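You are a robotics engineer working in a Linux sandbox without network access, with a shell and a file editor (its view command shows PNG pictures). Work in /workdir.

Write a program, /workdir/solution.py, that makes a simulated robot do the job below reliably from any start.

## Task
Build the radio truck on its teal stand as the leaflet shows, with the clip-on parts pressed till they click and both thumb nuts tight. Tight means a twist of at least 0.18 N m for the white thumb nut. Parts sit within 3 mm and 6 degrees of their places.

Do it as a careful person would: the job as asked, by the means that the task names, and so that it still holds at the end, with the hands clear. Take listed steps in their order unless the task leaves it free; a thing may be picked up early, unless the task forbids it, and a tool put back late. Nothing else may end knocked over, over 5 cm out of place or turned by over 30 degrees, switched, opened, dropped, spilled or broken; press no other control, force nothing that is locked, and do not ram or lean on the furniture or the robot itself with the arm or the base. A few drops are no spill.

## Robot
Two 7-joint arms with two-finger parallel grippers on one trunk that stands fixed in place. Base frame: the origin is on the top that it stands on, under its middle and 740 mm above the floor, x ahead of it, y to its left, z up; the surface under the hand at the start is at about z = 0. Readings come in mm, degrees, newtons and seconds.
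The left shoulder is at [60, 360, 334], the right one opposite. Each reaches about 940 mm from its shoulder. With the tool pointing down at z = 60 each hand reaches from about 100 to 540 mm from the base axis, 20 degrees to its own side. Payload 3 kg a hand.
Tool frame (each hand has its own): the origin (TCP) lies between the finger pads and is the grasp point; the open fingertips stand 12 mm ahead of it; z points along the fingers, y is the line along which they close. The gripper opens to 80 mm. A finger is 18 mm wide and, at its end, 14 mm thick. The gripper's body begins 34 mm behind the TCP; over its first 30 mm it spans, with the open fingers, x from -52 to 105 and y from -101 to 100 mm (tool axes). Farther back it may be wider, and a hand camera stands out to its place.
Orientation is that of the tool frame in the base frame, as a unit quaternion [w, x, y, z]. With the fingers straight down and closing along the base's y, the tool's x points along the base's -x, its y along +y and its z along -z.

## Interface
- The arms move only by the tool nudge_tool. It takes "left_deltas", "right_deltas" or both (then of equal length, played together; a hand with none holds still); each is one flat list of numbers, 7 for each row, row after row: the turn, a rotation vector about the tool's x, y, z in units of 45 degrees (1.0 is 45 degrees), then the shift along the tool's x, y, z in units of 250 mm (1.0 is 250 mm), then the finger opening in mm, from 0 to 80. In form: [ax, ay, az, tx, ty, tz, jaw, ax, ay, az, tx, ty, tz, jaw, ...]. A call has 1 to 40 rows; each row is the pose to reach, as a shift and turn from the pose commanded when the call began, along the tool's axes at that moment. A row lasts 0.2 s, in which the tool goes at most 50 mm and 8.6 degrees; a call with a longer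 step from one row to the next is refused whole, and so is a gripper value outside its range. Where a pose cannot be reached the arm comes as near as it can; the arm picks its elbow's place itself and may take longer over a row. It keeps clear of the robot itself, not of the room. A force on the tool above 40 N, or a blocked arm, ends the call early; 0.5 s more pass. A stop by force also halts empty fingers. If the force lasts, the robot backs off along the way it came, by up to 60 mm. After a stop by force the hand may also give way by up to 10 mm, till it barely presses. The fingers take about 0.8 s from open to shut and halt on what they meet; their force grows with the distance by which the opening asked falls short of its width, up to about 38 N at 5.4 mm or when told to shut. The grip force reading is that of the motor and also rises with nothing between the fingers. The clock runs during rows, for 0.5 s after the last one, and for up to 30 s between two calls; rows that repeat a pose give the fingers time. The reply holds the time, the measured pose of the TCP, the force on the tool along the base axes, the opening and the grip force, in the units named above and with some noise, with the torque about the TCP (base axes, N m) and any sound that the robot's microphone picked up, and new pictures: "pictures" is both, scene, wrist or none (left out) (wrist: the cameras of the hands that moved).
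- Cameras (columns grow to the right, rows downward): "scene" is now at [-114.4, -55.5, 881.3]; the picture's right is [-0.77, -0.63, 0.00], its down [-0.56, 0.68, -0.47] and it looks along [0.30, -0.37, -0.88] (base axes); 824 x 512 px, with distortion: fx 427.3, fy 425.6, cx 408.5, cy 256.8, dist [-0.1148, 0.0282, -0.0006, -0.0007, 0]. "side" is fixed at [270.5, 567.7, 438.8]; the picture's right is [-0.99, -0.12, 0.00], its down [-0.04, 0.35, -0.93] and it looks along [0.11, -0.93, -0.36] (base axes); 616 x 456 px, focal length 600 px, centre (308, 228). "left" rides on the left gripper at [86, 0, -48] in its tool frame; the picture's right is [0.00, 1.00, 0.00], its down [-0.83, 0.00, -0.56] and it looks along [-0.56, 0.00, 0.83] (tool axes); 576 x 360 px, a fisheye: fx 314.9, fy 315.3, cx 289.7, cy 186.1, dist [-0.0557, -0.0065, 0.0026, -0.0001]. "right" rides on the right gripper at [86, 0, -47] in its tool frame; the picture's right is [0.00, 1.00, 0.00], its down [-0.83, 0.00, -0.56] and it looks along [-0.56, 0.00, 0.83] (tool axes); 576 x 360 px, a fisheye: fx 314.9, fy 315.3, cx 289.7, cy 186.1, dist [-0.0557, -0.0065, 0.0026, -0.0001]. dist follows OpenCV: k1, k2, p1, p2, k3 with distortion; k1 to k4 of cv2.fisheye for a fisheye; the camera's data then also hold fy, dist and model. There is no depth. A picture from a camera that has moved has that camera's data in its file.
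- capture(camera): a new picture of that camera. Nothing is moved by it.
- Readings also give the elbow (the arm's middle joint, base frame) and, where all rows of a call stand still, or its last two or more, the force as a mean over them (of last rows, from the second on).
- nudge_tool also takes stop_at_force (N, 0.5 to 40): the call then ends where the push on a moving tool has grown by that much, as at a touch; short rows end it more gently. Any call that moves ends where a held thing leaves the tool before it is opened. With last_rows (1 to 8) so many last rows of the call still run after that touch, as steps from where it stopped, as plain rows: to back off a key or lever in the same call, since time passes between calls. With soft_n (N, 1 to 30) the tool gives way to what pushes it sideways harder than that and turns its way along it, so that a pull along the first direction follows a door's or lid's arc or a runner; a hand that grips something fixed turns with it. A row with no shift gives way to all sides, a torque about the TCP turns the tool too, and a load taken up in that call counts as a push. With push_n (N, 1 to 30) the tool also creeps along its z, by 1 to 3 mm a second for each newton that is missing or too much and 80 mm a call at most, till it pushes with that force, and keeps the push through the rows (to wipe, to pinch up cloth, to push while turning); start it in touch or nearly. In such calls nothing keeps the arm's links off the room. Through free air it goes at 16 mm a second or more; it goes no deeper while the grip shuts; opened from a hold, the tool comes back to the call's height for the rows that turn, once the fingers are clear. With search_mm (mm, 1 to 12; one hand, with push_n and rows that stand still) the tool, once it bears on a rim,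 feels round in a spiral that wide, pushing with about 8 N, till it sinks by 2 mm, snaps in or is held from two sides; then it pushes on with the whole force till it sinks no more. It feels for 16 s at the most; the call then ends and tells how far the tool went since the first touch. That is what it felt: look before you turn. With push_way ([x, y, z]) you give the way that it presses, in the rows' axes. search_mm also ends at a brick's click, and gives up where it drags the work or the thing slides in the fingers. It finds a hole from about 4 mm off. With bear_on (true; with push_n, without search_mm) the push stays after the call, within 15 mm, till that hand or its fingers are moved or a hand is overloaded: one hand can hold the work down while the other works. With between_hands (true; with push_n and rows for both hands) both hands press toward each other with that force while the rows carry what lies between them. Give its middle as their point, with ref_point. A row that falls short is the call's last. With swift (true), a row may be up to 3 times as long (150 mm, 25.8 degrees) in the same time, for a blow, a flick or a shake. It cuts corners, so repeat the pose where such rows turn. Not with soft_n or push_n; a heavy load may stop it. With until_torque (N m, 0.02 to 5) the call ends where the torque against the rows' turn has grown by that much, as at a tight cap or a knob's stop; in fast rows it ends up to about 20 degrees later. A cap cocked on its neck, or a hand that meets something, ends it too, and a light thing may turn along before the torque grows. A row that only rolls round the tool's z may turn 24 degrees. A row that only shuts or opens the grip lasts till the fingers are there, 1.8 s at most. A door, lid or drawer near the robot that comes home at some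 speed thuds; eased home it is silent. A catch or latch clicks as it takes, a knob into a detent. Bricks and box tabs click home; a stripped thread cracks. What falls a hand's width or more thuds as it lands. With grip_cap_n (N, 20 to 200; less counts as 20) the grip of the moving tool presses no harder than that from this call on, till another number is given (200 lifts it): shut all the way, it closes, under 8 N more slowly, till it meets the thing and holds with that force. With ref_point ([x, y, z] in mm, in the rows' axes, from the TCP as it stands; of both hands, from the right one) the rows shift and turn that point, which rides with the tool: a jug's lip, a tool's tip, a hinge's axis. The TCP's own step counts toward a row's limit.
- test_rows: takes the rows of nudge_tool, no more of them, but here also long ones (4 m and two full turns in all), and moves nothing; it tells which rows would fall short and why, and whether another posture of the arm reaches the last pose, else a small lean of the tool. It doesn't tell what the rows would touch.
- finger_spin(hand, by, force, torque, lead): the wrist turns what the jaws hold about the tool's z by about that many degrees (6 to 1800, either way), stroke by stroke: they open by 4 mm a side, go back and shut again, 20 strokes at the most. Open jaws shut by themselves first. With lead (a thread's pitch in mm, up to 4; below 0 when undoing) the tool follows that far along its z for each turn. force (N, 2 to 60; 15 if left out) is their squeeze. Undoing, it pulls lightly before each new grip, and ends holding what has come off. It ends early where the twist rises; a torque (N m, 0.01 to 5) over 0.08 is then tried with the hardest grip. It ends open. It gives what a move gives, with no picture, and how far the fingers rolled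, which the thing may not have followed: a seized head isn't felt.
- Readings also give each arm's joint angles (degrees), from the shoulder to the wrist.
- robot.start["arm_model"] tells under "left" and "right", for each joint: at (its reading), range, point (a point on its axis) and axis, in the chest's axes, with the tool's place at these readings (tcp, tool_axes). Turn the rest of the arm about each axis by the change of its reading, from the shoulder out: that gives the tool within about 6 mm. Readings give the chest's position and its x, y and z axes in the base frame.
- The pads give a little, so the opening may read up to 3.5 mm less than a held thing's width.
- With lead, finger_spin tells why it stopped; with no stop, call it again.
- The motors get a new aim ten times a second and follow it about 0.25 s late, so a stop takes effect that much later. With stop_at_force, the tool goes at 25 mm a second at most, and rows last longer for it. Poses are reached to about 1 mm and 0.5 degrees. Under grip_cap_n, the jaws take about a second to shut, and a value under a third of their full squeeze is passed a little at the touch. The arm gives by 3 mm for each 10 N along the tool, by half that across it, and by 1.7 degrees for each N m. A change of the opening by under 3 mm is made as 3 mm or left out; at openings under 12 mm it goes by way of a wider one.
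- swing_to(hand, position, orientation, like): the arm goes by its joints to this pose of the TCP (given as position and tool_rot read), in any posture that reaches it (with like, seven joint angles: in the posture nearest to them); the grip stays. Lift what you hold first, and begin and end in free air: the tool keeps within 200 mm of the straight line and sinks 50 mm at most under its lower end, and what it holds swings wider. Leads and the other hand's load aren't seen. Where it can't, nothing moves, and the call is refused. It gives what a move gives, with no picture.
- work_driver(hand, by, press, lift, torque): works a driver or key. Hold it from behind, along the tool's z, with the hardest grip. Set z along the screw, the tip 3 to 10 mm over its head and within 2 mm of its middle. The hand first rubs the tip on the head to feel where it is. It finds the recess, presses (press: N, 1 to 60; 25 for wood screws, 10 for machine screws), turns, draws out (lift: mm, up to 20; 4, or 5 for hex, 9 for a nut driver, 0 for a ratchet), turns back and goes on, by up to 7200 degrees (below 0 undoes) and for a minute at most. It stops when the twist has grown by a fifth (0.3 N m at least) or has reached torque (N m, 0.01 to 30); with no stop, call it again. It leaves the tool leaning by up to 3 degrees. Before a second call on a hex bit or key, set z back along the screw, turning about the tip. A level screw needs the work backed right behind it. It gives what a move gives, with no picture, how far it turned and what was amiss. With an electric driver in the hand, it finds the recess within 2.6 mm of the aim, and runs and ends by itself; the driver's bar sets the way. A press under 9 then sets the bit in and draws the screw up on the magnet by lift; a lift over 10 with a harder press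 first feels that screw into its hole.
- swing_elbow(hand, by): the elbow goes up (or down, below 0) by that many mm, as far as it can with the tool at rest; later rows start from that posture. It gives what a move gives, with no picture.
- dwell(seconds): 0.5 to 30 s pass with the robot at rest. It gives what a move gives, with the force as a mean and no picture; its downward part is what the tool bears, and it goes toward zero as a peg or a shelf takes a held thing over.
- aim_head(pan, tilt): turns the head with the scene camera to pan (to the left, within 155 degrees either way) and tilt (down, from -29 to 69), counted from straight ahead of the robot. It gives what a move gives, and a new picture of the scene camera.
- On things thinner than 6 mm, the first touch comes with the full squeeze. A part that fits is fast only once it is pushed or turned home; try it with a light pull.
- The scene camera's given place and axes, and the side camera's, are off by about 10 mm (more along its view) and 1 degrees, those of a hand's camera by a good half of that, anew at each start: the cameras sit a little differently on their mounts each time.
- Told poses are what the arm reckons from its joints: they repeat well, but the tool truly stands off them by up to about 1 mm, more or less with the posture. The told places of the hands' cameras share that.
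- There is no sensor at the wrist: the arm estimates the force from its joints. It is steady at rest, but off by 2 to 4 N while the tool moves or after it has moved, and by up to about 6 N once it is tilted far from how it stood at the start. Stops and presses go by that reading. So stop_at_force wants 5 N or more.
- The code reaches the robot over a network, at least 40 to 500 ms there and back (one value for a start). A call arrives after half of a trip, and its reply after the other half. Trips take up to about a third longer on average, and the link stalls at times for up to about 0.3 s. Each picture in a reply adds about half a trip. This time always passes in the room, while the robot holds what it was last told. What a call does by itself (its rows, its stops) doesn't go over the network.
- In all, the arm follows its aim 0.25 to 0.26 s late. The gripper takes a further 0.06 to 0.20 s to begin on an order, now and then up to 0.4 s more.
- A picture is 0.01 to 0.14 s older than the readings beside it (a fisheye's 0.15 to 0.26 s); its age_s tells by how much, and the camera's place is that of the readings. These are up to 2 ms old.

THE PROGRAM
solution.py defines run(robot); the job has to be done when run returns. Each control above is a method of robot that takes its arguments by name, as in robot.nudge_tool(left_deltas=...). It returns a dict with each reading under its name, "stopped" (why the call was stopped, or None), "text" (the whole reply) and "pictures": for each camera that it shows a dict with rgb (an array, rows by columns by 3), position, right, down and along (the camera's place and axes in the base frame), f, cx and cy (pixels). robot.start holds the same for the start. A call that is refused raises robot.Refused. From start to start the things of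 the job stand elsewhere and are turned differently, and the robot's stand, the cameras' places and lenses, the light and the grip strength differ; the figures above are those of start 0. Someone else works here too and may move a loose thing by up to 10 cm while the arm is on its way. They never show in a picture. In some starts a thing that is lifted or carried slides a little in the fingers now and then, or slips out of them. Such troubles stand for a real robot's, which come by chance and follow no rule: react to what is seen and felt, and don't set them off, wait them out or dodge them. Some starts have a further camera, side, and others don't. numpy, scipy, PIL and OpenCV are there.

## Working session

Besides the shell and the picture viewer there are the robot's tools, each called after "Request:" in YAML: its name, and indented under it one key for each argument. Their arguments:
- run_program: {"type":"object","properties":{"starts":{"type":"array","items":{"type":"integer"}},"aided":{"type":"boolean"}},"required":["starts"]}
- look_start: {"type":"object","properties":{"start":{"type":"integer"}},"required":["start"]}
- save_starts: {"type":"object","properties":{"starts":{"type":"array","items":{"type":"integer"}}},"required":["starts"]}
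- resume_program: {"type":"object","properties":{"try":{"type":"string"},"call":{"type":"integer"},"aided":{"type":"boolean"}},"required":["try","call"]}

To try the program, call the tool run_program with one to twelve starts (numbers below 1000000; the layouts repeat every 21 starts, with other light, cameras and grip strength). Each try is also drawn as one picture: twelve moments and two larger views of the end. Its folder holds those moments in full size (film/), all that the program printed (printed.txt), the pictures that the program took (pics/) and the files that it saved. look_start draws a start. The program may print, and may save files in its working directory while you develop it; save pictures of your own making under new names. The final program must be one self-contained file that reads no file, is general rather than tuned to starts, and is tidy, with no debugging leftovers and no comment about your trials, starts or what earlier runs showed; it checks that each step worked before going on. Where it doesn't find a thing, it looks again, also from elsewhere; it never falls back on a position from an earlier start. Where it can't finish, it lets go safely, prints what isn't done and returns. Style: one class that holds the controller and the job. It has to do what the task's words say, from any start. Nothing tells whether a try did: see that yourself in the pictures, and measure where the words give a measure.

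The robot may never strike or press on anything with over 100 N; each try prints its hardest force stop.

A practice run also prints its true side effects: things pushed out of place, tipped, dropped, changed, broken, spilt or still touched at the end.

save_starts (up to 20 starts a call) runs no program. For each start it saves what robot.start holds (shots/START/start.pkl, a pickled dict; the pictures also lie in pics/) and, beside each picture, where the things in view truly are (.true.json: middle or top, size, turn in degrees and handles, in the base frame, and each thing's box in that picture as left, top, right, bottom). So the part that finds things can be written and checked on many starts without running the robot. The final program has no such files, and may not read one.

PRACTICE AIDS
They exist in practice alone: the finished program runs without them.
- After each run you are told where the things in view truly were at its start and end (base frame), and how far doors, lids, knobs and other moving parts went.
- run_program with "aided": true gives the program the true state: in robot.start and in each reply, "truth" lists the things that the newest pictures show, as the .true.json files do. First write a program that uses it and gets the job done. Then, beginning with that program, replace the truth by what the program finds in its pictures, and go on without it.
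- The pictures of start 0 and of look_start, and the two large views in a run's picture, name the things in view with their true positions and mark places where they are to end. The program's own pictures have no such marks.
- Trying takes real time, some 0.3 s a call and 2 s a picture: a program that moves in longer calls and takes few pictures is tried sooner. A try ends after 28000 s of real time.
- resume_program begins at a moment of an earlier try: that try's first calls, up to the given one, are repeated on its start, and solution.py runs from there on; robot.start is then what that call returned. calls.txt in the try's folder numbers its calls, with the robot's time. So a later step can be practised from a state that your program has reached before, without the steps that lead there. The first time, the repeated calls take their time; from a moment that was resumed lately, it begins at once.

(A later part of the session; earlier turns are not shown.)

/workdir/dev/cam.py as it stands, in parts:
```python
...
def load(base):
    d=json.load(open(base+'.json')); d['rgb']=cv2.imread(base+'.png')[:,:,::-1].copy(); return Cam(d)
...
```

```bash
cd /workdir; cat src/35_detect.py src/40_kin.py
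```

```text
# ---------------------------------------------------------------- finding parts on the table

CELL = 1.5
LEVELS = np.array([0, 4, 8, 12, 16, 21, 27, 33, 41, 49, 55])
BINS, RIM = 12, 90
# Logarithms of red over green, blue over green and brightness over the table's, then how far each may stray.
PAINTS = {"black": (0.02, 0, -1.0, 0.12, 0.15, 0.45), "grey": (0, 0.04, -0.45, 0.1, 0.1, 0.35),
          "metal": (0, 0.02, 0, 0.1, 0.1, 0.5), "white": (0.04, -0.05, 0.3, 0.1, 0.1, 0.35),
          "red": (1.0, -0.08, -0.25, 0.45, 0.25, 0.7), "green": (-0.6, -0.45, -0.35, 0.35, 0.3, 0.7),
          "blue": (-0.3, 0.45, -0.35, 0.25, 0.3, 0.7), "yellow": (0.23, -1.0, -0.3, 0.17, 0.6, 0.8),
          "orange": (0.6, -0.65, -0.4, 0.3, 0.45, 0.7), "amber": (0.5, -1.0, -0.2, 0.25, 0.55, 0.7),
          "brass": (0.17, -0.35, -0.3, 0.14, 0.3, 0.6), "teal": (-0.7, 0, -0.2, 0.45, 0.15, 0.7)}
# Large and plainly coloured parts are found first, so that small grey ones are not mistaken for bits of them.
FINDING_ORDER = ("body", "chassis", "cab", "geared axle", "plain axle", "spare wheel", "roll bar", "battery", "receiver",
                 "seat", "nut", "aerial", "beacon", "bumper", "bull bar", "motor", "exhaust")


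def hues(colours):
    red, green, blue = np.moveaxis(colours, -1, 0)
    return np.log(np.stack([red / green, blue / green, (red + green + blue) / 3], -1))


def likeness(features, paints):
    return 1 / (1 + (((features - paints[..., :3]) / paints[..., 3:]) ** 2).sum(-1) ** 2)


def paint_support(views, shape, frame, others=()):
    """How well the pictures show each of the shape's paints where it should be (0 to 1)."""
    spots, marks = apply(frame, shape.spots), []
    for view in views:
        shown = np.flatnonzero(in_picture(view, project(view, spots)))
        for blocker in [(shape, frame), *view.blockers, *others]:
            shown = shown[~hidden(*blocker, spots[shown], view.frame[:3, 3])]
        if len(shown):
            features = hues((sample(view.smooth, project(view, spots[shown])) + 2) / view.grey)
            paints = np.array(list(PAINTS.values()))[shape.paints[shown]] * [1, 1, 1, 1.2, 1.2, 2]
            marks += zip(shape.paints[shown], likeness(features, paints))
    paints, values = np.reshape(marks, (-1, 2)).T
    counts = np.bincount(paints.astype(int))
    weights = np.minimum(counts, 8) / np.maximum(counts, 1)
    return float(weights[paints.astype(int)] @ values / max(1, weights @ counts))


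def make_map(views, low, high):
    """Stacks the views into colours and level edges of the space over a patch of the table."""
    grid = np.mgrid[low[0]:high[0]:CELL, low[1]:high[1]:CELL].transpose(1, 2, 0)
    sums = np.zeros((len(LEVELS),) + grid.shape[:2] + (6,), np.float32)
    for view in views:
        eye = view.frame[:3, 3]
        coarse = np.dstack([grid[::4, ::4], np.full(grid[::4, ::4].shape[:2], 10)])
        distance, pixels = norm(coarse - eye, axis=2), project(view, coarse)
        weight = in_picture(view, pixels, 8) * np.clip(3 * eye[2] / distance - 1.6, 0, 1) * (250 / np.maximum(distance, 200))
        for shape, frame in view.blockers:
            weight[weight > 0] *= ~hidden(shape, frame, coarse[weight > 0], eye)
        weight = cv2.blur(cv2.erode(weight.astype(np.float32), np.ones((3, 3))), (3, 3))
        if weight.sum() < 10:
            continue
        left, top, width, height = cv2.boundingRect((weight > 0).astype(np.uint8))
        inner = np.s_[top:top + height, left:left + width]
        fine = np.mgrid[0:4 * height - 3, 0:4 * width - 3][::-1].transpose(1, 2, 0) / 4
        weight = sample(weight[inner], fine)[..., None]
        for level, height in enumerate(LEVELS):
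            pixels = sample(project(view, coarse[inner] + [0, 0, height - 10]).astype(np.float32), fine)
            image = sample(view.smooth, pixels) * (100 / view.grey)
            layer = np.dstack([image, edge_field(image), np.ones_like(weight)]) * weight * in_picture(view, pixels)[..., None]
            sums[level, 4 * top:4 * top + len(fine), 4 * left:4 * left + fine.shape[1]] += layer
    weights = sums[..., 5:]
    colours = (sums[..., :3] + 1) / (weights + 0.01) + 2
    ground = cv2.resize(colours[0].mean(2), None, fx=0.25, fy=0.25, interpolation=cv2.INTER_AREA)
    ground = cv2.medianBlur(np.clip(ground, 0, 255).astype(np.uint8), 7)
    ground = cv2.blur(cv2.morphologyEx(ground, cv2.MORPH_CLOSE, np.ones((13, 13))), (5, 5))
    colours /= cv2.resize(ground, grid.shape[1::-1])[..., None] + np.float32(1)
    return Record(low=np.array(low[:2], float), grid=grid, colours=colours, edges=sums[..., 3:5] / (weights + 0.3),
                  seen=weights[2, ..., 0])


def evidence(chart):
    """Per level, how well each cell bears out an edge of each direction and each paint (0 to 100), with a rim round it."""
    angles = 2 * np.pi * np.arange(BINS) / BINS
    stack = np.zeros((len(LEVELS), BINS + len(PAINTS)) + tuple(np.add(chart.seen.shape, 2 * RIM)), np.int8)
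    for layers, colours, edges in zip(stack[..., RIM:-RIM, RIM:-RIM], chart.colours, chart.edges):
        edges = cv2.GaussianBlur(edges, (0, 0), 0.7)
        for layer, angle in zip(layers, angles):
            layer[:] = 100 * (edges[..., 1] * np.sin(angle) - edges[..., 0] * np.cos(angle))
        features = hues(colours)
        for layer, paint in zip(layers[BINS:], PAINTS.values()):
            layer[:] = 100 * likeness(features, np.float32(paint))
        layers[BINS + list(PAINTS).index("metal")] *= abs(features[..., 2]) > 0.09
    return stack


def offsets(stack, points, layers):
    """Places in the flattened stack of points given from the chart's corner."""
    cells = (points[:, :2] / CELL).round().astype(int) + RIM
    return np.array([abs(points[:, 2:] - LEVELS).argmin(1), layers, *cells.T]).T @ stack.strides


def scan(stack, cells, template, turns):
    """For each cell, a template's best score over the given turns, and that turn."""
    scores, flat = [], stack.ravel()
    for angle in turns:
        frame = turn("z", angle)
        bins = ((template.angles + angle) * BINS / 180).round().astype(int) % BINS
        edges, spots = offsets(stack, apply(frame, template.edges), bins), offsets(stack, apply(frame, template.spots), template.paints)
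        scores.append(flat[cells + edges[:, None]].mean(0) + 0.4 * flat[cells + spots[:, None]].mean(0))
    return np.max(scores, 0) / 100, np.array(turns)[np.argmax(scores, 0)]


def proposals(chart, stack, busy, shape, count):
    """The best scoring frames of a shape in each of its resting poses, among the busy cells of the chart."""
    paint, size = np.bincount(shape.templates[0].paints).argmax(), int(shape.radius / CELL / 1.5) | 1
    share = cv2.blur(stack[1:8, paint, RIM:-RIM, RIM:-RIM].max(0).astype(np.float32), (size, size))
    busy = busy & (cv2.dilate(share, np.ones((size, size))) > 15)
    cells, places, found = np.argwhere(busy) @ stack.strides[2:], chart.grid[busy], []
    for template in shape.templates if len(cells) else ():
        scores, turns = scan(stack, cells, template, template.turns)
        for _ in range(count):
            best = scores.argmax()
            found.append((scores[best], shift(*places[best]) @ turn("z", turns[best]) @ template.pose))
            scores[norm(places - places[best], axis=1) < max(6, 0.3 * shape.radius)] = -1
    return sorted(found, key=lambda each: -each[0])


def footprint(chart, shape, frame, margin):
    mask = np.zeros(chart.seen.shape, np.uint8)
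    cells = ((apply(frame, shape.skin)[:, :2] - chart.low) / CELL).round().astype(int)
    mask[tuple(cells[((cells >= 0) & (cells < mask.shape)).all(1)].T)] = 1
    return cv2.distanceTransform(1 - mask, cv2.DIST_L2, 3) * CELL <= margin


def overlap(shape, frame, others):
    """The largest share of a shape that lies well inside one of the others."""
    points = apply(frame, shape.skin[::3])
    return max([(depths(other, apply(inv(place), points)).min(1) < -1.5).mean() for other, place in others
                if norm(apply(place, other.middle) - apply(frame, shape.middle)) < other.radius + shape.radius] + [0])


def settle(views, shape, frame, others):
    """Fits a resting shape to the pictures; where it leans on one of the others, it may be raised and tilted."""
    middle = shift(*apply(frame, shape.middle))
    members = [(shape, inv(middle) @ frame)]
    flat = shift(z=-apply(frame, shape.corners)[:, 2].min()) @ frame
    leans = overlap(shape, shift(z=-2) @ flat, others) > 0 or abs(flat[2, 3] - frame[2, 3]) > 2
    spread = (3, 3, 3, 5, 5, 4) if leans else (3, 3, 0.5, 0.4, 0.4, 4)
    return fit(views, members, middle, spread, others=others) @ members[0][1]


def find_parts(chart, views, kit, kinds, others, allowed, upright):
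    """Yields (kind, frame, merit) for those of the kinds that the chart shows, given the (shape, frame) pairs known.

    upright is the merit granted to a part for standing the right way up."""
    stack, others = evidence(chart), list(others)
    strength = cv2.dilate(cv2.blur(norm(chart.edges[1:7], axis=3).max(0), (5, 5)), np.ones((17, 17)))
    busy = allowed & (chart.seen > 0.1) & ((strength > 0.25) | (norm(hues(chart.colours[3]), axis=2) > 0.3))
    busy[1::2], busy[:, 1::2] = False, False
    for shape, frame in others:
        if shape is not kit["stand"]:
            busy &= ~footprint(chart, shape, frame, 3)
    for kind in sorted(kinds, key=FINDING_ORDER.index):
        shape, options = kit[kind], []
        ranked = [(score + upright * (frame[2, 2] > 0.99), frame) for score, frame in proposals(chart, stack, busy, shape, 5)]
        for score, frame in sorted(ranked, key=lambda each: -each[0])[:10]:
            near = best_views(views, apply(frame, shape.middle), 6)
            if near and score > 0.3:
                frame = settle(near, shape, frame, others)
                if overlap(shape, frame, others) < 0.03:
                    merit = support(near, shape, frame, others)[0] + 0.5 * paint_support(near, shape, frame, others)
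                    options.append((merit + 0.6 * score, frame))
        merit, frame = max(options, key=lambda each: each[0], default=(0, None))
        if merit > 0.62:
            others.append((shape, frame))
            busy &= ~footprint(chart, shape, frame, 6)
            stack[:, :, RIM:-RIM, RIM:-RIM] *= ~footprint(chart, shape, frame, 2)
            yield kind, frame, merit


def long_lines(chart, axis, length):
    """Where the chart has a long straight edge on the table whose normal is the given axis."""
    strength = np.maximum(chart.edges[0, ..., 0] * (2 * axis - 1), 0)
    strength = cv2.dilate(strength, np.ones((3, 1) if axis == 0 else (1, 3)))
    size = int(length / CELL) | 1
    return cv2.blur(strength, (size, 1) if axis == 0 else (1, size))


def find_wall(chart, nearest):
    """The y of the crease between the table and the wall on the right, or None."""
    ys = chart.grid[0, :, 1]
    seen = chart.seen > 0.3
    profile = (long_lines(chart, 1, 10) * seen).sum(0) / (seen.sum(0) + 60) * (ys < nearest)
    return ys[profile > 0.6 * profile.max()].max() + 3 if profile.max() > 0.25 else None


def find_easels(chart, nearest):
    """The foot's x and the span in y of each leaflet."""
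    feature = np.log(chart.colours[0, ..., 0] / chart.colours[0, ..., 2])
    paper = cv2.blur(((feature > 0.07) & (feature < 0.35)).astype(np.float32), (21, 5))
    feet = (long_lines(chart, 0, 30) > 0.25) & (np.roll(paper, -5, 0) > 0.45) & (chart.grid[..., 0] > nearest)
    feet = cv2.morphologyEx(feet.astype(np.uint8), cv2.MORPH_CLOSE, np.ones((1, 41)))
    count, labels = cv2.connectedComponents(feet)
    found = []
    for label in range(1, count):
        xs, ys = chart.grid[labels == label].T
        ends = ys.min() - 4, ys.max() + (4 if ys.max() < chart.grid[0, -1, 1] - 30 else 600)
        if np.ptp(ys) > (200 if ends[1] - ends[0] < 600 else 30):
            found.append((np.percentile(xs, 5), *ends))
    return found


def resting_poses(shape, symmetries):
    """The frames in which the shape rests on a table, with its middle over the origin; upright comes first."""
    points = shape.middle + np.mgrid[-11:12, -11:12, -11:12].reshape(3, -1).T * np.ptp(shape.corners, axis=0) / 23
    shape.centre = points[depths(shape, points).min(1) < 0].mean(0)
    planes = np.unique(ConvexHull(shape.corners).equations.round(4) + 0.0, axis=0)
    heights = -(planes[:, :3] @ shape.centre + planes[:, 3])
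    feet = shape.centre + planes[:, :3] * heights[:, None]
    stable = (feet @ planes[:, :3].T + planes[:, 3]).max(1) < 0.02
    downs = []
    for down in sorted(planes[stable, :3], key=lambda way: round(way[2], 2) + abs(way[1]) / 10):
        if all((symmetries[:, :3, :3] @ down @ known).max() < 0.96 for known in downs):
            downs.append(unit(down * (abs(down) > 0.03)))
    poses = []
    for down in downs:
        axis = np.cross(down, [0, 0, -1]) if abs(down[2]) < 0.9999 else np.array([0, 1, 0])
        pose = twist(np.r_[0, 0, 0, unit(axis) * np.degrees(np.arccos(np.clip(-down[2], -1, 1)))])
        poses.append(shift(*-apply(pose, shape.middle)[:2], -apply(pose, shape.corners)[:, 2].min()) @ pose)
    return poses


def make_template(shape, pose, dice):
    """The level edges and painted spots that a resting shape shows from above, and the turns that tell it apart."""
    eyes = [np.array([x, y, 300.0]) for x, y in ((0, 0), (150, 40), (-40, 150), (-150, -40), (40, -150))]
    points, tangents = map(np.vstack, zip(*(outline(shape, pose, eye) for eye in eyes)))
    level = dice.choice(np.flatnonzero((abs(tangents[:, 2]) < 0.6) & (points[:, 2] < LEVELS[-1] + 4)), 110)
    spots = apply(pose, shape.spots)
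    shown = np.flatnonzero((sum(~hidden(shape, pose, spots, eye) for eye in eyes) >= 3) & (spots[:, 2] < LEVELS[-1] + 4))
    shown = shown[np.linspace(0, len(shown) - 1, 40).astype(int)]
    alike = (shape.symmetries[:, :3, :3] @ pose[2, :3] @ pose[2, :3] > 0.999).sum()
    span = norm(points[:, :2], axis=1).max()
    return Record(pose=pose, edges=points[level], angles=np.degrees(np.arctan2(tangents[level, 0], -tangents[level, 1])),
                  spots=spots[shown], paints=BINS + shape.paints[shown],
                  turns=np.arange(0, 360 / alike, min(15, 190 / span)))


def make_kit():
    """The shape of each kind of part, with its symmetries and a template for each resting pose."""
    kit, dice = {}, np.random.default_rng(0)
    for kind, solids in SOLIDS.items():
        shape = kit[kind] = make_shape(solids)
        shape.symmetries = SYMMETRIES[kind]
        inside = depths(shape, shape.skin)
        colours = shape.colours[np.where(inside < 0.01, np.arange(len(solids)), -1).argmax(1)]
        groups = [dice.permutation(np.flatnonzero(colours == paint)) for paint in PAINTS]
        groups = [group[:int(6 * len(group) ** 0.5)] for group in groups]
        shape.spots, shape.paints = shape.skin[np.concatenate(groups)], np.repeat(range(len(PAINTS)), list(map(len, groups)))
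        poses = [pose for pose in resting_poses(shape, shape.symmetries) if apply(pose, shape.centre)[2] < 45]
        shape.templates = [make_template(shape, pose, dice) for pose in poses if kind != "stand"]
    return kit


def best_views(views, point, count):
    """The nearest views that have the point well inside their picture and in plain sight."""
    shown = [view for view in views if in_picture(view, project(view, point), 12)
             and not any(hidden(*blocker, point[None], view.frame[:3, 3])[0] for blocker in view.blockers)]
    return sorted(shown, key=lambda view: norm(view.frame[:3, 3] - point))[:count]

# ---------------------------------------------------------------- arm kinematics

DOWN = np.diag([-1.0, 1.0, -1.0, 1.0])


def make_chain(start, hand):
    model = start["arm_model"][hand]
    axes, chest = np.array(start["chest axes"], float).T, np.array(start["chest position"], float)
    tool = shift(*(axes @ model["tcp"] + chest))
    tool[:3, :3] = Rotation.from_matrix(axes @ np.array(model["tool_axes"]).T).as_matrix()
    ways = unit(np.array(model["axis"]) @ axes.T)
    cross = np.array([np.cross(np.eye(3), way) for way in ways])
    return Record(at=np.array(model["at"]), limits=np.array(model["range"], float), axes=ways, tool=tool,
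                  points=np.array(model["point"]) @ axes.T + chest, cross=cross, square=cross @ cross)


def links(chain, joints):
    """For each posture, how each link has moved from the model's posture."""
    angles = np.radians(np.atleast_2d(joints) - chain.at)[:, :, None, None]
    turns = np.eye(3) + np.sin(angles) * chain.cross + (1 - np.cos(angles)) * chain.square
    frames = np.zeros(turns.shape[:2] + (4, 4))
    frames[..., :3, :3], frames[..., 3, 3] = turns, 1
    frames[..., :3, 3] = chain.points - (turns @ chain.points[:, :, None])[..., 0]
    for joint in range(1, 7):
        frames[:, joint] = frames[:, joint - 1] @ frames[:, joint]
    return frames


def tool_of(chain, joints):
    return links(chain, joints)[:, 6] @ chain.tool


def solve(chain, goals, joints, like=None, rounds=30, margin=3):
    """Joint angles for each goal from those given, drawn toward a posture if asked, and the miss in mm."""
    goals = np.reshape(goals, (-1, 4, 4))
    joints = np.array(np.broadcast_to(joints, (len(goals), 7)), float)
    for left in range(rounds, 0, -1):
        frames = links(chain, joints)
        tools = frames[:, 6] @ chain.tool
        ways = (frames[..., :3, :3] @ chain.axes[:, :, None])[..., 0]
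        points = (frames[..., :3, :3] @ chain.points[:, :, None])[..., 0] + frames[..., :3, 3]
        slopes = np.concatenate([np.cross(ways, tools[:, None, :3, 3] - points) / 300, ways], 2)
        turns = Rotation.from_matrix(goals[:, :3, :3] @ tools[:, :3, :3].transpose(0, 2, 1)).as_rotvec()
        error = np.c_[(goals[:, :3, 3] - tools[:, :3, 3]) / 300, turns]
        pull = np.zeros_like(joints)
        if like is not None and left > 8:
            pull = np.radians(like - joints) * [0.06, 0.06, 0.6, 0.06, 0.09, 0.06, 0.02]
        normal = slopes.transpose(0, 2, 1) @ slopes + (0.02 if left > 8 else 1e-4) * np.eye(6)
        rest = error - (pull[:, None] @ slopes)[:, 0]
        step = pull + (slopes @ np.linalg.solve(normal, rest[..., None]))[..., 0]
        step *= np.minimum(1, 0.5 / (abs(step).max(1) + 1e-9))[:, None]
        joints = np.clip(joints + np.degrees(step), chain.limits[:, 0] + margin, chain.limits[:, 1] - margin)
    return joints, 300 * norm(error, axis=1)


def upright_posture(chain, goals):
    """A posture with the elbow up that is near each goal."""
    goals = np.reshape(goals, (-1, 4, 4))
    wrist = goals[:, :3, 3] - 207 * goals[:, :3, 2] - chain.points[1]
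    bearing = np.degrees(np.arctan2(wrist[:, 1], wrist[:, 0]))
    x, y = goals[:, :3, 0], goals[:, :3, 1]
    heading = np.degrees(np.arctan2(-x[:, 1] - y[:, 0], y[:, 1] - x[:, 0]))
    joints = np.tile([0.0, 10, 0, 125, 0, 40, 0], (len(goals), 1))
    joints[:, 0] = chain.axes[0, 2] * bearing
    joints[:, 6] = (chain.axes[0, 2] * (bearing - heading) + 225) % 360 - 225
    return joints


def arm_balls(chain):
    """Balls that cover the arm in the model's posture: link, centre and radius."""
    _, shoulder, upper, elbow, _, wrist, flange = chain.points
    fore = chain.axes[4] * np.sign(chain.axes[4] @ (wrist - elbow))
    side, up = chain.axes[5] * chain.axes[0, 2], -chain.tool[:3, 2]
    knuckle = flange + 107 * up
    balls = [(0, shoulder + s * 68 * chain.axes[1], 62) for s in BOTH]
    balls += [(1, shoulder + share * (upper - shoulder), 62) for share in (0.3, 0.6)] + [(2, upper, 62)]
    balls += [(2, elbow + s * 62 * chain.axes[3], 60) for s in BOTH]
    balls += [(3, wrist - back * fore, 62) for back in (370, 300, 235)]
    balls += [(4, wrist - back * fore + out * side, radius)
              for back, out, radius in ((175, 30, 52), (135, 78, 42), (68, 80, 42), (0, 80, 50))]
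    balls += [(5, wrist + 15 * side, 58), (5, knuckle + 38 * up, 50), (5, knuckle - 15 * up, 54)]
    hand = [(0, 0, -155, 50), (0, 0, -118, 50), (92, 0, -64, 27), (55, 0, -80, 18), (-40, 0, -62, 24)]
    hand += [(0, y, z, radius) for y in (-80, -40, 0, 40, 80) for z, radius in ((-54, 25), (-80, 31))]
    hand += [(0, y, -10, 24) for y in (-42, -14, 14, 42)]
    balls += [(6, apply(chain.tool, ball[:3]), ball[3]) for ball in hand]
    link, centre, radius = map(np.array, zip(*balls))
    return Record(link=link, centre=centre, radius=radius.astype(float))


def ball_centres(chain, balls, joints):
    frames = links(chain, joints)[:, np.minimum(balls.link, 6)]
    return (frames[..., :3, :3] @ balls.centre[:, :, None])[..., 0] + frames[..., :3, 3]


def between(start, end, shares):
    """Frames along the straight way from one frame to another."""
    step = untwist(inv(start) @ end)
    return np.array([start @ twist(step * share) for share in shares])


def follow(chain, joints, frames):
    """The postures that the arm takes along these frames when it moves its joints least, and the worst miss."""
    postures, worst = [], 0
    for frame in frames:
        joints, miss = solve(chain, frame, joints, rounds=4)
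        postures.append(joints[0])
        worst = max(worst, miss[0])
    return np.array(postures), worst



def cover(points, size=24):
    """Centres and radii of balls that cover the points."""
    cells = np.unique(np.floor(points / size), axis=0, return_inverse=True)[1].ravel()
    groups = [points[cells == cell] for cell in range(cells.max() + 1)]
    centres = np.array([(group.min(0) + group.max(0)) / 2 for group in groups])
    return centres, np.array([norm(group - centre, axis=1).max() for group, centre in zip(groups, centres)])
```

```bash
cd /workdir; cat src/50_robot.py; cat dev/wrap.py; cat solution.py
```

```text
# ---------------------------------------------------------------- the controller and the job

PARK = np.array([0.0, -15, 0, 60, 0, 90, 0])
FLOOR = 100
EFFORT = np.array([1, 1, 0.8, 0.7, 0.4, 0.4, 0.25])


class TruckBuilder:
    def __init__(self, robot):
        self.robot, self.state, self.sounds = robot, dict(robot.start), []
        self.dice = np.random.default_rng(0)
        self.kit = make_kit()
        self.mounts = make_hull(mount_solids())
        self.parts, self.stand, self.wall, self.easel = [], None, -500.0, make_easels([(480, -1500, 1500)])
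        self.arms = [self.make_arm(name) for name in ("left", "right")]

    def make_arm(self, name):
        chain = make_chain(self.robot.start, name)
        arm = Record(name=name, chain=chain, balls=arm_balls(chain), jaw=80.0, correction=np.eye(4), load=None)
        arm.aim = self.tool(arm)
        arm.camera = inv(arm.aim) @ make_view(self.robot.start["pictures"][name], np.eye(4)).told
        return arm

    # ------------------------------------------------------------ single calls

    def call(self, control, **arguments):
        reply = getattr(self.robot, control)(**arguments)
        self.state.update(reply)
        self.sounds += [line for line in reply["text"].splitlines() if line.startswith("heard")]
        return reply

    def tool(self, arm):
        frame = shift(*self.state[arm.name + "_position"])
        frame[:3, :3] = Rotation.from_quat(np.roll(self.state[arm.name + "_tool_rot"], -1)).as_matrix()
        return frame

    def joints(self, arm):
        return np.array(self.state[arm.name + "_joint angles"], float)

    def other(self, arm):
        return self.arms[arm is self.arms[0]]

    def play(self, ways, pictures="none", **options):
        """Plays a list of tool frames for each (arm, frames) pair, all in one call."""
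        for arm, frames in ways:
            steps = [untwist(inv(arm.aim) @ frame) for frame in frames]
            options[arm.name + "_deltas"] = [float(v) for step in steps for v in (*step[3:] / 45, *step[:3] / 250, arm.jaw)]
        reply = self.call("nudge_tool", pictures=pictures, **options)
        for arm, frames in ways:
            arm.aim = self.tool(arm) if reply["stopped"] else frames[-1]
        return reply

    def glide(self, arm, goal, pace=40, rest=0, **options):
        """Moves the tool straight to the goal through free air, by at most pace a row. Tells whether it got there."""
        for _ in range(4):
            distance, angle = apart(arm.aim, goal)
            count = int(max(distance / pace, angle / 7.5)) + 1
            frames = list(between(arm.aim, goal, np.arange(1, count + 1) / count)) + [goal] * rest
            if self.play([(arm, frames[:40])], **options)["stopped"] or count <= 40:
                break
        return self.arrived(arm, goal)

    def arrived(self, arm, goal):
        distance, angle = apart(self.tool(arm), goal)
        if distance < 3 and angle < 2:
            return True
        arm.aim = self.tool(arm)
        return False

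    def set_jaw(self, arm, opening):
        arm.jaw = float(np.clip(opening, 0, 80))
        self.play([(arm, [arm.aim] * 2)])
        return self.state[arm.name + "_gripper_width"]

    def look(self, arm):
        picture = self.play([(arm, [arm.aim] * 2)], pictures="wrist")["pictures"][arm.name]
        view = make_view(picture, arm.correction)
        view.tool = self.tool(arm)
        view.blockers = [(self.mounts, np.eye(4))]
        for each in self.arms:
            solids = hand_solids(self.state[each.name + "_gripper_width"])
            hand = make_hull(solids[:5] if each is arm else solids)
            hand.planes[:, 3] -= 1.5
            view.blockers.append((hand, self.tool(each)))
        return view

    # ------------------------------------------------------------ travel

    def obstacles(self, without=None):
        things = [part for part in self.parts + [self.stand] if part and part is not without and part.state != "held"]
        return np.vstack([apply(thing.frame, thing.shape.skin) for thing in things] + [[[0, 0, -1000]]])

    def gauge(self, arm, load=None, low=False, neighbour=None):
        """A function that gives, for postures, the arm's room to the surroundings and to the robot itself.

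        load is a (shape, frame in the tool) pair. With low, the hand may come near the table and the parts."""
        balls, other = arm.balls, self.other(arm)
        if load:
            centres, radii = cover(apply(arm.chain.tool @ load[1], load[0].skin))
            balls = Record(link=np.r_[balls.link, np.full(len(radii), 7)], centre=np.vstack([balls.centre, centres]),
                           radius=np.r_[balls.radius, radii])
        fixed = ball_centres(other.chain, other.balls, self.joints(other) if neighbour is None else neighbour)[0]
        outer, inner, far = balls.link >= 2, balls.link <= 2, balls.link >= 5
        high = outer & (balls.link < 6) if low else outer
        tree = cKDTree(self.obstacles()[::3])

        def measure(joints):
            centres = ball_centres(arm.chain, balls, joints)
            flat, size = centres.reshape(-1, 3), centres.shape[:2]
            room = np.minimum(depths(self.easel, flat).min(1), flat[:, 1] - self.wall).reshape(size) - balls.radius
            parts = tree.query(centres[:, high], distance_upper_bound=90)[0]
            ground = np.minimum(parts - 8, centres[:, high, 2] - FLOOR + 10) - balls.radius[high]
            body = np.minimum((cdist(flat, fixed) - other.balls.radius).min(1), depths(self.mounts, flat).min(1))
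            own = norm(centres[:, far, None] - centres[:, None, inner], axis=3) - balls.radius[inner]
            return (np.minimum(room[:, outer].min(1), ground.min(1)),
                    np.minimum((body.reshape(size) - balls.radius)[:, outer].min(1), (own.min(2) - balls.radius[far]).min(1)))

        return measure

    def route(self, arm, goal, measure):
        """Postures that lead from the present one to the goal along clear straight lines, or None."""
        start, limits = self.joints(arm), arm.chain.limits
        ends = np.array([start, goal])
        slack = np.minimum(np.minimum(*measure(ends)) - 3, 10)

        def clear(one, other):
            shares = np.linspace(0, 1, int(abs((other - one) * EFFORT).max() / 2.5) + 3)[:, None]
            line = one + shares * (other - one)
            near = np.clip(1.5 - abs((line[:, None] - ends) * EFFORT).max(2) / 15, 0, 1)
            return (np.minimum(*measure(line)) > (10 + near * (slack - 10)).min(1)).all()

        if clear(start, goal):
            return [goal]
        shares = self.dice.dirichlet([0.5, 0.5, 0.25], 240)
        spread = self.dice.normal(size=(240, 7)) * self.dice.uniform(2, 22, (240, 1)) / np.sqrt(EFFORT)
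        nodes = np.clip(shares @ [start, goal, PARK] + spread, limits[:, 0] + 8, limits[:, 1] - 8)
        nodes = np.vstack([ends, nodes[np.minimum(*measure(nodes)) > 22]])
        costs, checked = cdist(nodes * EFFORT, nodes * EFFORT) + 8, set()
        costs[0, 1] = 0
        for _ in range(400):
            before = dijkstra(costs, indices=0, return_predecessors=True)[1]
            if before[1] < 0:
                break
            path = [1]
            while path[0]:
                path.insert(0, before[path[0]])
            for leg in zip(path, path[1:]):
                if leg not in checked and not clear(*nodes[list(leg)]):
                    costs[leg] = 0
                    break
                checked.add(leg)
            else:
                return list(nodes[path[1:]])
        return None

    def hop(self, arm, posture, roomy):
        """Goes to a near posture: by the joints where there is room, else by rows along the same way."""
        start, goal = self.joints(arm), tool_of(arm.chain, posture)[0]
        if roomy:
            try:
                self.call("swing_to", hand=arm.name, position=goal[:3, 3].tolist(), like=posture.tolist(),
                          orientation=np.roll(Rotation.from_matrix(goal[:3, :3]).as_quat(), 1).tolist())
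                arm.aim = goal
                return self.arrived(arm, goal)
            except self.robot.Refused:
                pass
        frames = tool_of(arm.chain, start + np.linspace(0, 1, 80)[:, None] * (posture - start))
        frames[0] = arm.aim
        sizes = np.cumsum([max(np.divide(apart(*pair), (30, 6))) for pair in zip(frames, frames[1:])])
        chosen = list(frames[1:][np.diff(sizes.astype(int), prepend=0) > 0]) + [goal]
        for first in range(0, len(chosen), 20):
            if self.play([(arm, chosen[first:first + 20])])["stopped"]:
                break
        return self.arrived(arm, goal)

    def travel(self, arm, posture):
        """Takes the arm, with what it holds, to the posture clear of everything. Tells whether it got there."""
        measure = self.gauge(arm, arm.load and (arm.load.shape, inv(arm.load.grip)))
        for _ in range(3):
            way = self.route(arm, posture, measure)
            if way is None:
                return False
            stops = []
            for one, other in zip([self.joints(arm)] + way, way):
                count = int(abs((other - one) * EFFORT).max() / 48) + 1
                stops += [one + (other - one) * (index + 1) / count for index in range(count)]
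            for stop in stops:
                line = np.linspace(self.joints(arm), stop, 8)
                if not self.hop(arm, stop, measure(line)[1].min() > 35) or abs(self.joints(arm) - stop).max() > 25:
                    break
            else:
                return True
        return apart(self.tool(arm), tool_of(arm.chain, posture)[0])[0] < 3

    def park(self, arm):
        return abs(self.joints(arm) - PARK).max() < 5 or self.travel(arm, PARK)

    def postures(self, arm, goals, measure, elbows=(0,)):
        """For each goal the best posture that reaches it, and what that posture costs (inf if there is none)."""
        goals = np.repeat(np.reshape(goals, (-1, 4, 4)), len(elbows), 0)
        seeds = upright_posture(arm.chain, goals)
        swung = np.resize(elbows, len(seeds))
        seeds[:, 2], seeds[:, 0] = swung, seeds[:, 0] - 0.8 * swung
        joints, miss = solve(arm.chain, goals, seeds, seeds)
        room, robot = measure(joints)
        edge = np.minimum(joints - arm.chain.limits[:, 0], arm.chain.limits[:, 1] - joints).min(1)
        costs = (abs(joints[:, 2]) / 100 + np.maximum(0, 1 - edge / 15) + np.maximum(0, 1 - room / 30)
                 + 1.5 * np.maximum(0, 1 - robot / 60))
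        costs = np.where((miss < 0.5) & (room > 8) & (robot > 12), costs, np.inf).reshape(-1, len(elbows))
        return joints[costs.argmin(1) + len(elbows) * np.arange(len(costs))], costs.min(1)

    # ------------------------------------------------------------ looking round

    def viewpoint(self, arm, target, distance, yaw, tilt):
        """The tool frame at which the hand's camera looks at the target."""
        frame = turn("z", yaw) @ DOWN @ turn("y", tilt)
        return shift(*(target - apply(frame @ arm.camera, [0, 0, distance]))) @ frame

    def find_stand(self):
        """Places the stand roughly by the head's camera, and the wall and the leaflet by the stand."""
        picture = self.state["pictures"]["scene"]
        for pan in (0, -40, 40, -20, None):
            blob = teal_blob(picture["rgb"])
            if len(blob) > 400:
                way, eye = head_ray(picture, blob.mean(0)), np.array(picture["position"])
                place = eye + way * (15 - eye[2]) / way[2]
                self.set_stand(shift(*place[:2]) @ turn("z", -90))
                return True
            if pan is not None:
                for arm in self.arms:
                    self.park(arm)
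                picture = self.call("aim_head", pan=pan, tilt=60)["pictures"]["scene"]
        return False

    def set_stand(self, frame):
        self.stand = Record(kind="stand", shape=self.kit["stand"], frame=frame, state="fitted")
        self.wall = min(frame[1, 3] - 490, -505)
        self.easel = make_easels([(frame[0, 3] + 170, -1500, 1500)])

    def calibrate(self, arm):
        """Finds how the hand's camera sits, and where the stand is, from pictures of the stand taken from all round."""
        self.park(self.other(arm))
        views, shape = [], self.stand.shape
        for distance in (235, 275, 315):
            target = self.stand.frame[:3, 3] + [0, 0, 15]
            angles = np.array([(yaw, tilt) for yaw in range(0, 360, 30) for tilt in (-5, 12, 30)])
            goals = np.array([self.viewpoint(arm, target, distance, *pair) for pair in angles])
            joints, costs = self.postures(arm, goals, self.gauge(arm), (0, -40, 40))
            chosen = []
            while len(chosen) < 5 and np.isfinite(costs).any():
                novelty = [min([apart(goal, goals[i])[1] for i in chosen] + [120]) for goal in goals]
                chosen.append(np.argmin(costs - np.array(novelty) / 25))
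                costs[chosen[-1]] = np.inf
            for index in sorted(chosen, key=lambda i: joints[i, 6]):
                if self.travel(arm, joints[index]):
                    views += [view for view in [self.look(arm)] if len(teal_blob(view.rgb)) > 1500]
            if len(views) >= 4:
                correction, frame = rough_mount(views, shape)
                correction, frame = fit_mount(views, shape, frame, correction)
                frame = max((frame, frame @ turn("z", 180)), key=lambda each: support(views, shape, each)[0])
                arm.correction, frame = fit_mount(views, shape, frame, correction, (2, 2, 1.5))
                if support(views, shape, frame)[0] > 0.35:
                    arm.stand = frame
                    self.set_stand(frame)
                    return views
        return []

    def survey(self, arm, cells, wanted, distance):
        """Takes the pictures that best give each cell of the table its wanted number of views, and counts them off."""
        low, high = cells.min(0), cells.max(0)
        targets = [np.r_[self.dice.uniform(low[:2], high[:2]), 0] for _ in range(70)]
        goals = np.array([self.viewpoint(arm, target, distance, yaw + self.dice.uniform(-30, 30), self.dice.uniform(8, 36))
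                          for target in targets for yaw in (0, 90, 180, 270)])
        self.park(self.other(arm))
        joints, costs = self.postures(arm, goals, self.gauge(arm))
        goals, joints = goals[costs < 1.2], joints[costs < 1.2]
        view, shares = make_view(self.robot.start["pictures"][arm.name], np.eye(4)), []
        for goal in goals:
            view.frame = goal @ arm.camera
            eye, pixels = view.frame[:3, 3], project(view, cells)
            shown = in_picture(view, pixels, 25) & (pixels[:, 1] < 290) & ~hidden(self.mounts, np.eye(4), cells, eye)
            shares.append(shown * np.clip(4.2 - 3 * norm(cells - eye, axis=1) / distance, 0, 1))
        shares, chosen, views = np.reshape(shares, (len(goals), len(cells))), [], []
        while len(goals) and len(chosen) < 14:
            gains = np.minimum(shares, np.maximum(wanted, 0)).sum(1)
            if gains.max() < max(1, 0.012 * len(cells)):
                break
            chosen.append(gains.argmax())
            wanted -= shares[chosen[-1]]
            shares[norm((goals @ arm.camera - goals[chosen[-1]] @ arm.camera)[:, :3, 3], axis=1) < 0.22 * distance] = 0
        while chosen:
            index = min(chosen, key=lambda i: norm((joints[i] - self.joints(arm)) * EFFORT))
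            chosen.remove(index)
            if self.travel(arm, joints[index]):
                views.append(self.look(arm))
        return views

    def table_cells(self, low, high):
        cells = np.mgrid[low[0]:high[0]:30, low[1]:high[1]:30, 5:6].reshape(3, -1).T.astype(float)
        free = (depths(self.mounts, cells).min(1) > 8) & (depths(self.easel, cells).min(1) > -90)
        return cells[free & (cells[:, 0] > -20) & (cells[:, 1] > self.wall - 70)]

    def look_round(self):
        """Calibrates both hands' cameras and takes pictures of the whole work area."""
        views = []
        for arm in self.arms:
            views += self.calibrate(arm)
            x, y = self.stand.frame[:2, 3]
            if arm is self.arms[0]:
                cells = self.table_cells((-10, y - 560), (x + 300, y + 430))
                wanted = np.full(len(cells), 2.6)
                near = norm(cells[:, :2] - arm.chain.points[0, :2], axis=1) < 820
                share = wanted * near
                views += self.survey(arm, cells, share, 340)
                wanted = share + wanted * ~near
            else:
                views += self.survey(arm, cells, wanted, 340)
        return views
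"development wrapper: logs calls and pictures"
from sol import *
import pickle,time,traceback
np.set_printoptions(suppress=True,precision=2,linewidth=200)
def strip(v):
    return Record(**{k:x for k,x in vars(v).items() if k not in('smooth','fields')})
class Dev(TruckBuilder):
    def __init__(s,robot):
        s.t0=time.time(); s.n=0; s.trace=[]; s.truth=[]; s.views=[]
        super().__init__(robot)
    def call(s,control,**k):
        try: r=super().call(control,**k)
        except s.robot.Refused as e:
            s.trace.append('x'); print('  refused',control,k.get('hand'),str(e)[:150]); raise
        s.n+=1; s.trace.append(control[0] if k.get('pictures','none')=='none' else 'P')
        if r.get('truth'): s.truth.append(r['truth'])
        if r['stopped'] and 'stop_at_force' not in k: print('  stopped',s.n,control,r['stopped'])
        return r
    def look(s,arm):
        v=super().look(arm); v.hand=arm.name; v.n=s.n; s.views.append(strip(v)); return v
import sys; sys.path.insert(0,'/workdir/dev')
from wrap import *
def run(robot):
    b=Dev(robot); b.find_stand(); s0=b.stand.frame; vs=b.look_round()
    print(''.join(b.trace),'%.0f s'%(time.time()-b.t0))
    for a in b.arms: print(a.name,untwist(a.correction),untwist(a.stand))
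    pickle.dump(dict(views=[strip(v) for v in vs],truth=b.truth,stand=[a.stand for a in b.arms],corr=[a.correction for a in b.arms],scene=robot.start['pictures']['scene']),open('survey.pkl','wb'))
```

```bash
cd /workdir; ls shots/0 shots/0/pics; python3 -c "
import json
d=json.load(open('shots/0/pics/000_scene.true.json'))
print(json.dumps(d)[:2500])
"; cat dev/sv.py dev/t_d.py dev/t_e.py dev/fake.py dev/lay.py; ls runs; ls /tmp/map*.pkl
```

```text
shots/0:
pics
start.pkl

shots/0/pics:
000_left.json
000_left.png
000_left.true.json
000_right.json
000_right.png
000_right.true.json
000_scene.json
000_scene.png
000_scene.true.json
000_side.json
000_side.png
000_side.true.json
{"time_s": 0.0, "things": [{"name": "truck chassis", "centre": [148.0, -654.0, 33.0], "size": [236.0, 52.0, 65.0], "yaw": 62.0, "tilt": 0, "foot_top_z": [0.0, 65.0]}, {"name": "truck battery", "centre": [476.0, -225.0, 9.0], "size": [46.0, 27.0, 17.0], "yaw": 69.0, "tilt": 0, "foot_top_z": [0.0, 17.0], "box": [243, 228, 266, 246]}, {"name": "plain axle", "centre": [259.0, -236.0, 28.0], "size": [56.0, 108.0, 55.0], "yaw": 0.0, "tilt": 24, "foot_top_z": [-8.0, 65.0], "box": [295, 258, 346, 310]}, {"name": "geared axle", "centre": [355.0, -148.0, 27.0], "size": [56.0, 108.0, 55.0], "yaw": -10.0, "tilt": 0, "foot_top_z": [0.0, 55.0], "box": [234, 262, 289, 310]}, {"name": "truck body", "centre": [342.0, -565.0, 18.0], "size": [230.0, 56.0, 36.0], "yaw": -103.0, "tilt": 0, "foot_top_z": [0.0, 36.0], "box": [346, 148, 431, 208]}, {"name": "spare wheel", "centre": [494.0, 17.0, 9.0], "size": [54.0, 54.0, 18.0], "yaw": 78.0, "tilt": 0, "foot_top_z": [0.0, 18.0], "box": [155, 292, 182, 317]}, {"name": "truck motor", "centre": [412.0, -339.0, 10.0], "size": [18.0, 33.0, 20.0], "yaw": 166.0, "tilt": 0, "foot_top_z":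 [0.0, 20.0], "box": [299, 214, 314, 228]}, {"name": "radio receiver", "centre": [279.0, -414.0, 8.0], "size": [22.0, 32.0, 16.0], "yaw": -80.0, "tilt": 0, "foot_top_z": [0.0, 16.0]}, {"name": "truck bumper", "centre": [398.0, -400.0, 7.0], "size": [25.0, 58.0, 13.0], "yaw": 92.0, "tilt": 0, "foot_top_z": [0.0, 13.0], "box": [318, 198, 341, 218]}, {"name": "bull bar", "centre": [620.0, -656.0, 13.0], "size": [25.0, 58.0, 39.0], "yaw": -31.0, "tilt": 90, "foot_top_z": [0.0, 25.0], "box": [327, 101, 348, 118]}, {"name": "white thumb nut", "centre": [200.0, -397.0, 7.0], "size": [26.0, 26.0, 14.0], "yaw": 59.0, "tilt": 0, "foot_top_z": [0.0, 14.0]}, {"name": "white thumb nut", "centre": [465.0, -383.0, 7.0], "size": [26.0, 26.0, 14.0], "yaw": -6.0, "tilt": 0, "foot_top_z": [0.0, 14.0], "box": [299, 191, 311, 203]}, {"name": "truck seat", "centre": [534.0, -621.0, 17.0], "size": [28.0, 34.0, 33.0], "yaw": -95.0, "tilt": 0, "foot_top_z": [0.0, 33.0], "box": [341, 123, 359, 137]}, {"name": "roll bar", "centre": [397.0, -16.0, 6.0], "size": [18.0, 54.0, 60.0], "yaw": -97.0, "tilt": 97, "foot_top_z": [-6.0, 19.0], "box": [188, 306, 223, 340]}, {"name": "truck aerial", "centre": [433.0, -158.0, 46.0], "size": [14.0, 14.0, 92.0], "yaw": -67.0, "tilt": 0, "foot_top_z": [0.0, 92.0], "box": [232, 248, 249, 270]}, {"name": "exhaust stack", "centre": [230.0, -150.0, 7.0
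from sol import *
import pickle,glob,time
np.set_printoptions(suppress=True,precision=2,linewidth=200)
def dress(v):
    v.smooth=cv2.GaussianBlur(v.rgb.astype(np.float32),(0,0),0.6); v.fields={}; v.grey=grey_of(v.rgb); return v
def survey(n):
    d=pickle.load(open(sorted(glob.glob(f'/workdir/runs/*_start{n}/survey.pkl'))[-1],'rb')); d['views']=[dress(v) for v in d['views']]; return d
def sheet(ims,n,name):
    h=max(i.shape[0] for i in ims); w=max(i.shape[1] for i in ims); ims=[np.pad(i,((0,h-i.shape[0]),(0,w-i.shape[1]),(0,0))) for i in ims]
    ims+=[ims[0]*0]*(-len(ims)%n); cv2.imwrite(name,np.vstack([np.hstack(ims[i:i+n]) for i in range(0,len(ims),n)]))
from lay import things
NAMES={'truck chassis':'chassis','truck battery':'battery','truck body':'body','truck motor':'motor','radio receiver':'receiver','truck bumper':'bumper','white thumb nut':'nut','truck seat':'seat','truck aerial':'aerial','exhaust stack':'exhaust'}
def true_frames(n,SH):
    out=[]
    for t in things(n%21):
        k=NAMES.get(t['name'],t['name']); T=turn('z',t['yaw'])
        if t['tilt']>45: T=T@(turn('z',180)@turn('y',-90) if k=='bull bar' else turn('y',t['tilt']))
        T[:3,3]=np.array(t['centre'])-T[:3,:3]@SH[k].middle
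        if t['tilt'] in(0,90,97): T[2,3]-=apply(T,SH[k].corners)[:,2].min()
        out.append((k,T))
    return out
from sv import *
import sys
K=make_kit()
for n in map(int,sys.argv[1:]):
    d=survey(n); TF=true_frames(n,K); St=d['stand'][0]; x,y=St[:2,3]
    M=make_map(d['views'],(-30,y-620),(x+340,y+470)) if 0 else pickle.load(open(f'/tmp/map{n}.pkl','rb'))
    t=time.time(); w=find_wall(M,y-450); E=find_easels(M,x+150)
    P=np.dstack([M.grid,np.full(M.seen.shape,5.)]); ok=(depths(make_easels(E),P.reshape(-1,3)).min(1).reshape(P.shape[:2])>0)&(P[...,1]>w)
    out=[]
    for k,T,m in find_parts(M,d['views'],K,list(FINDING_ORDER)+['nut','beacon'],[(K['stand'],St)],ok,0.1):
        sh=K[k]; c=apply(T,sh.middle); tr=[min((apart(T@s,Tt) for s in sh.symmetries),key=lambda a:a[0]+a[1]) for kk,Tt in TF if kk==k]
        tr=min(tr) if tr else None; who=min(TF,key=lambda a:norm(apply(a[1],K[a[0]].middle)-c))
        out.append('%s %.2f %s'%(k[:7],m,('' if tr[0]<3 and tr[1]<9 else 'BAD %s %.0f %.0f'%(who[0][:5],*tr)) if tr else (int(c[0]),int(c[1]),round(float(T[2,2]),1))))
    print(n,len(out),'%.0fs'%(time.time()-t),'|'.join(out),flush=True)
from sv import *
import sys, sol
K=make_kit(); ims=[]
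def crop(v,sh,T,r=40,s=200):
    c=project(v,apply(T,sh.middle)); im=np.clip(255*(v.rgb[...,::-1]/np.percentile(v.rgb,99))**0.7,0,255).astype(np.uint8)
    k=s/2/r; A=np.array([[k,0,s/2-k*c[0]],[0,k,s/2-k*c[1]]]); im=cv2.warpAffine(im,A,(s,s),flags=cv2.INTER_CUBIC)
    for p in project(v,seen_edges(v,sh,T,most=120)[0])@A[:,:2].T+A[:,2]: cv2.circle(im,(int(p[0]),int(p[1])),1,(255,0,255),-1)
    return im
if __name__=='__main__':
  for n,k in ((5,'body'),(0,'chassis'),(2,'exhaust'),(3,'exhaust'),(7,'exhaust'),(16,'exhaust'),(4,'exhaust')):
    d=survey(n); M=pickle.load(open(f'/tmp/map{n}.pkl','rb')); TF=true_frames(n,K); sh=K[k]; Tt=dict(TF)[k]; c=apply(Tt,sh.middle)
    S=evidence(M); busy=norm(M.grid-c[:2],axis=2)<20; busy[1::2]=0; busy[:,1::2]=0
    vs=best_views(d['views'],c,6); print(n,k,'true: sup %.2f paint %.2f'%(support(vs,sh,Tt)[0],paint_support(vs,sh,Tt)),[round(norm(v.frame[:3,3]-c)) for v in vs])
    for sc,T in proposals(M,S,busy,sh,2)[:3]:
        T2=settle(vs,sh,T,[]); print('   %.2f'%sc,np.round([norm(apply(T,sh.middle)-c),norm(apply(T2,sh.middle)-c)],1),T2[2,2].round(1),'sup %.2f paint %.2f'%(support(vs,sh,T2)[0],paint_support(vs,sh,T2)))
    if k=='exhaust': ims+=[crop(v,sh,Tt,32) for v in vs]
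  sheet(ims,6,'../m1.png')
"kinematic stand-in for the robot, for checking the planners offline"
from sol import *
import pickle
np.set_printoptions(suppress=True,precision=2,linewidth=200)
class Fake:
    class Refused(Exception): pass
    def __init__(s,n):
        s.start=pickle.load(open(f'/workdir/shots/{n}/start.pkl','rb')); s.ch={h:make_chain(s.start,h) for h in('left','right')}
        s.q={h:np.array(s.start[h+'_joint angles'],float) for h in s.ch}; s.w={h:80. for h in s.ch}; s.log=[]
    def reply(s):
        r={'stopped':None,'text':'','pictures':s.start['pictures']}
        for h in s.ch:
            T=tool_of(s.ch[h],s.q[h])[0]; r[h+'_position']=T[:3,3]; r[h+'_tool_rot']=np.roll(Rotation.from_matrix(T[:3,:3]).as_quat(),1); r[h+'_joint angles']=s.q[h]; r[h+'_gripper_width']=s.w[h]; r[h+'_contact_force']=[0,0,0]
        return r
    def swing_to(s,hand,position,orientation,like): s.q[hand]=np.array(like); s.log.append('S'); return s.reply()
    def nudge_tool(s,**k):
        for h in s.ch:
            if h+'_deltas' in k:
                rows=np.reshape(k[h+'_deltas'],(-1,7)); T=tool_of(s.ch[h],s.q[h])[0]
                s.q[h]=follow(s.ch[h],s.q[h],[T@twist(np.r_[r[3:6]*250,r[:3]*45]) for r in rows])[0][-1]; s.w[h]=rows[-1,6]
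        s.log.append('P' if k['pictures']!='none' else 'n'); return s.reply()
import json,collections,numpy as np
def things(s):
    th={}
    for c in ['scene','right','left','side']:
        try: d=json.load(open(f'/workdir/shots/{s}/pics/000_{c}.true.json'))
        except: continue
        for t in d['things']: th[(t['name'],tuple(t['centre']))]=t
    return list(th.values())
if __name__=='__main__':
    D=collections.defaultdict(list)
    for s in range(20):
        for t in things(s): D[t['name']].append((s,t))
    for n,l in D.items():
        c=np.array([t['centre'] for s,t in l])
        print(n,len(l),set(tuple(t['size']) for s,t in l),'x',c[:,0].min(),c[:,0].max(),'y',c[:,1].min(),c[:,1].max(),'z',set(c[:,2]),'tilt',sorted(set(t['tilt'] for s,t in l)))
        print('    ',' '.join('%d:(%d,%d,%d)'%(s,*t['centre'][:2],t['yaw']) for s,t in l))
002_start1
003_start1
004_start1
005_start1
006_start1
007_start1
008_start1
009_start1
010_start1
011_start3
012_start3
013_start3
014_start3
015_start3
016_start3
017_start3
018_start0
018_start3
019_start13
019_start16
019_start2
019_start4
019_start5
019_start6
019_start7
/tmp/map0.pkl
/tmp/map13.pkl
/tmp/map16.pkl
/tmp/map2.pkl
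/tmp/map3.pkl
/tmp/map4.pkl
/tmp/map5.pkl
/tmp/map6.pkl
/tmp/map7.pkl
```

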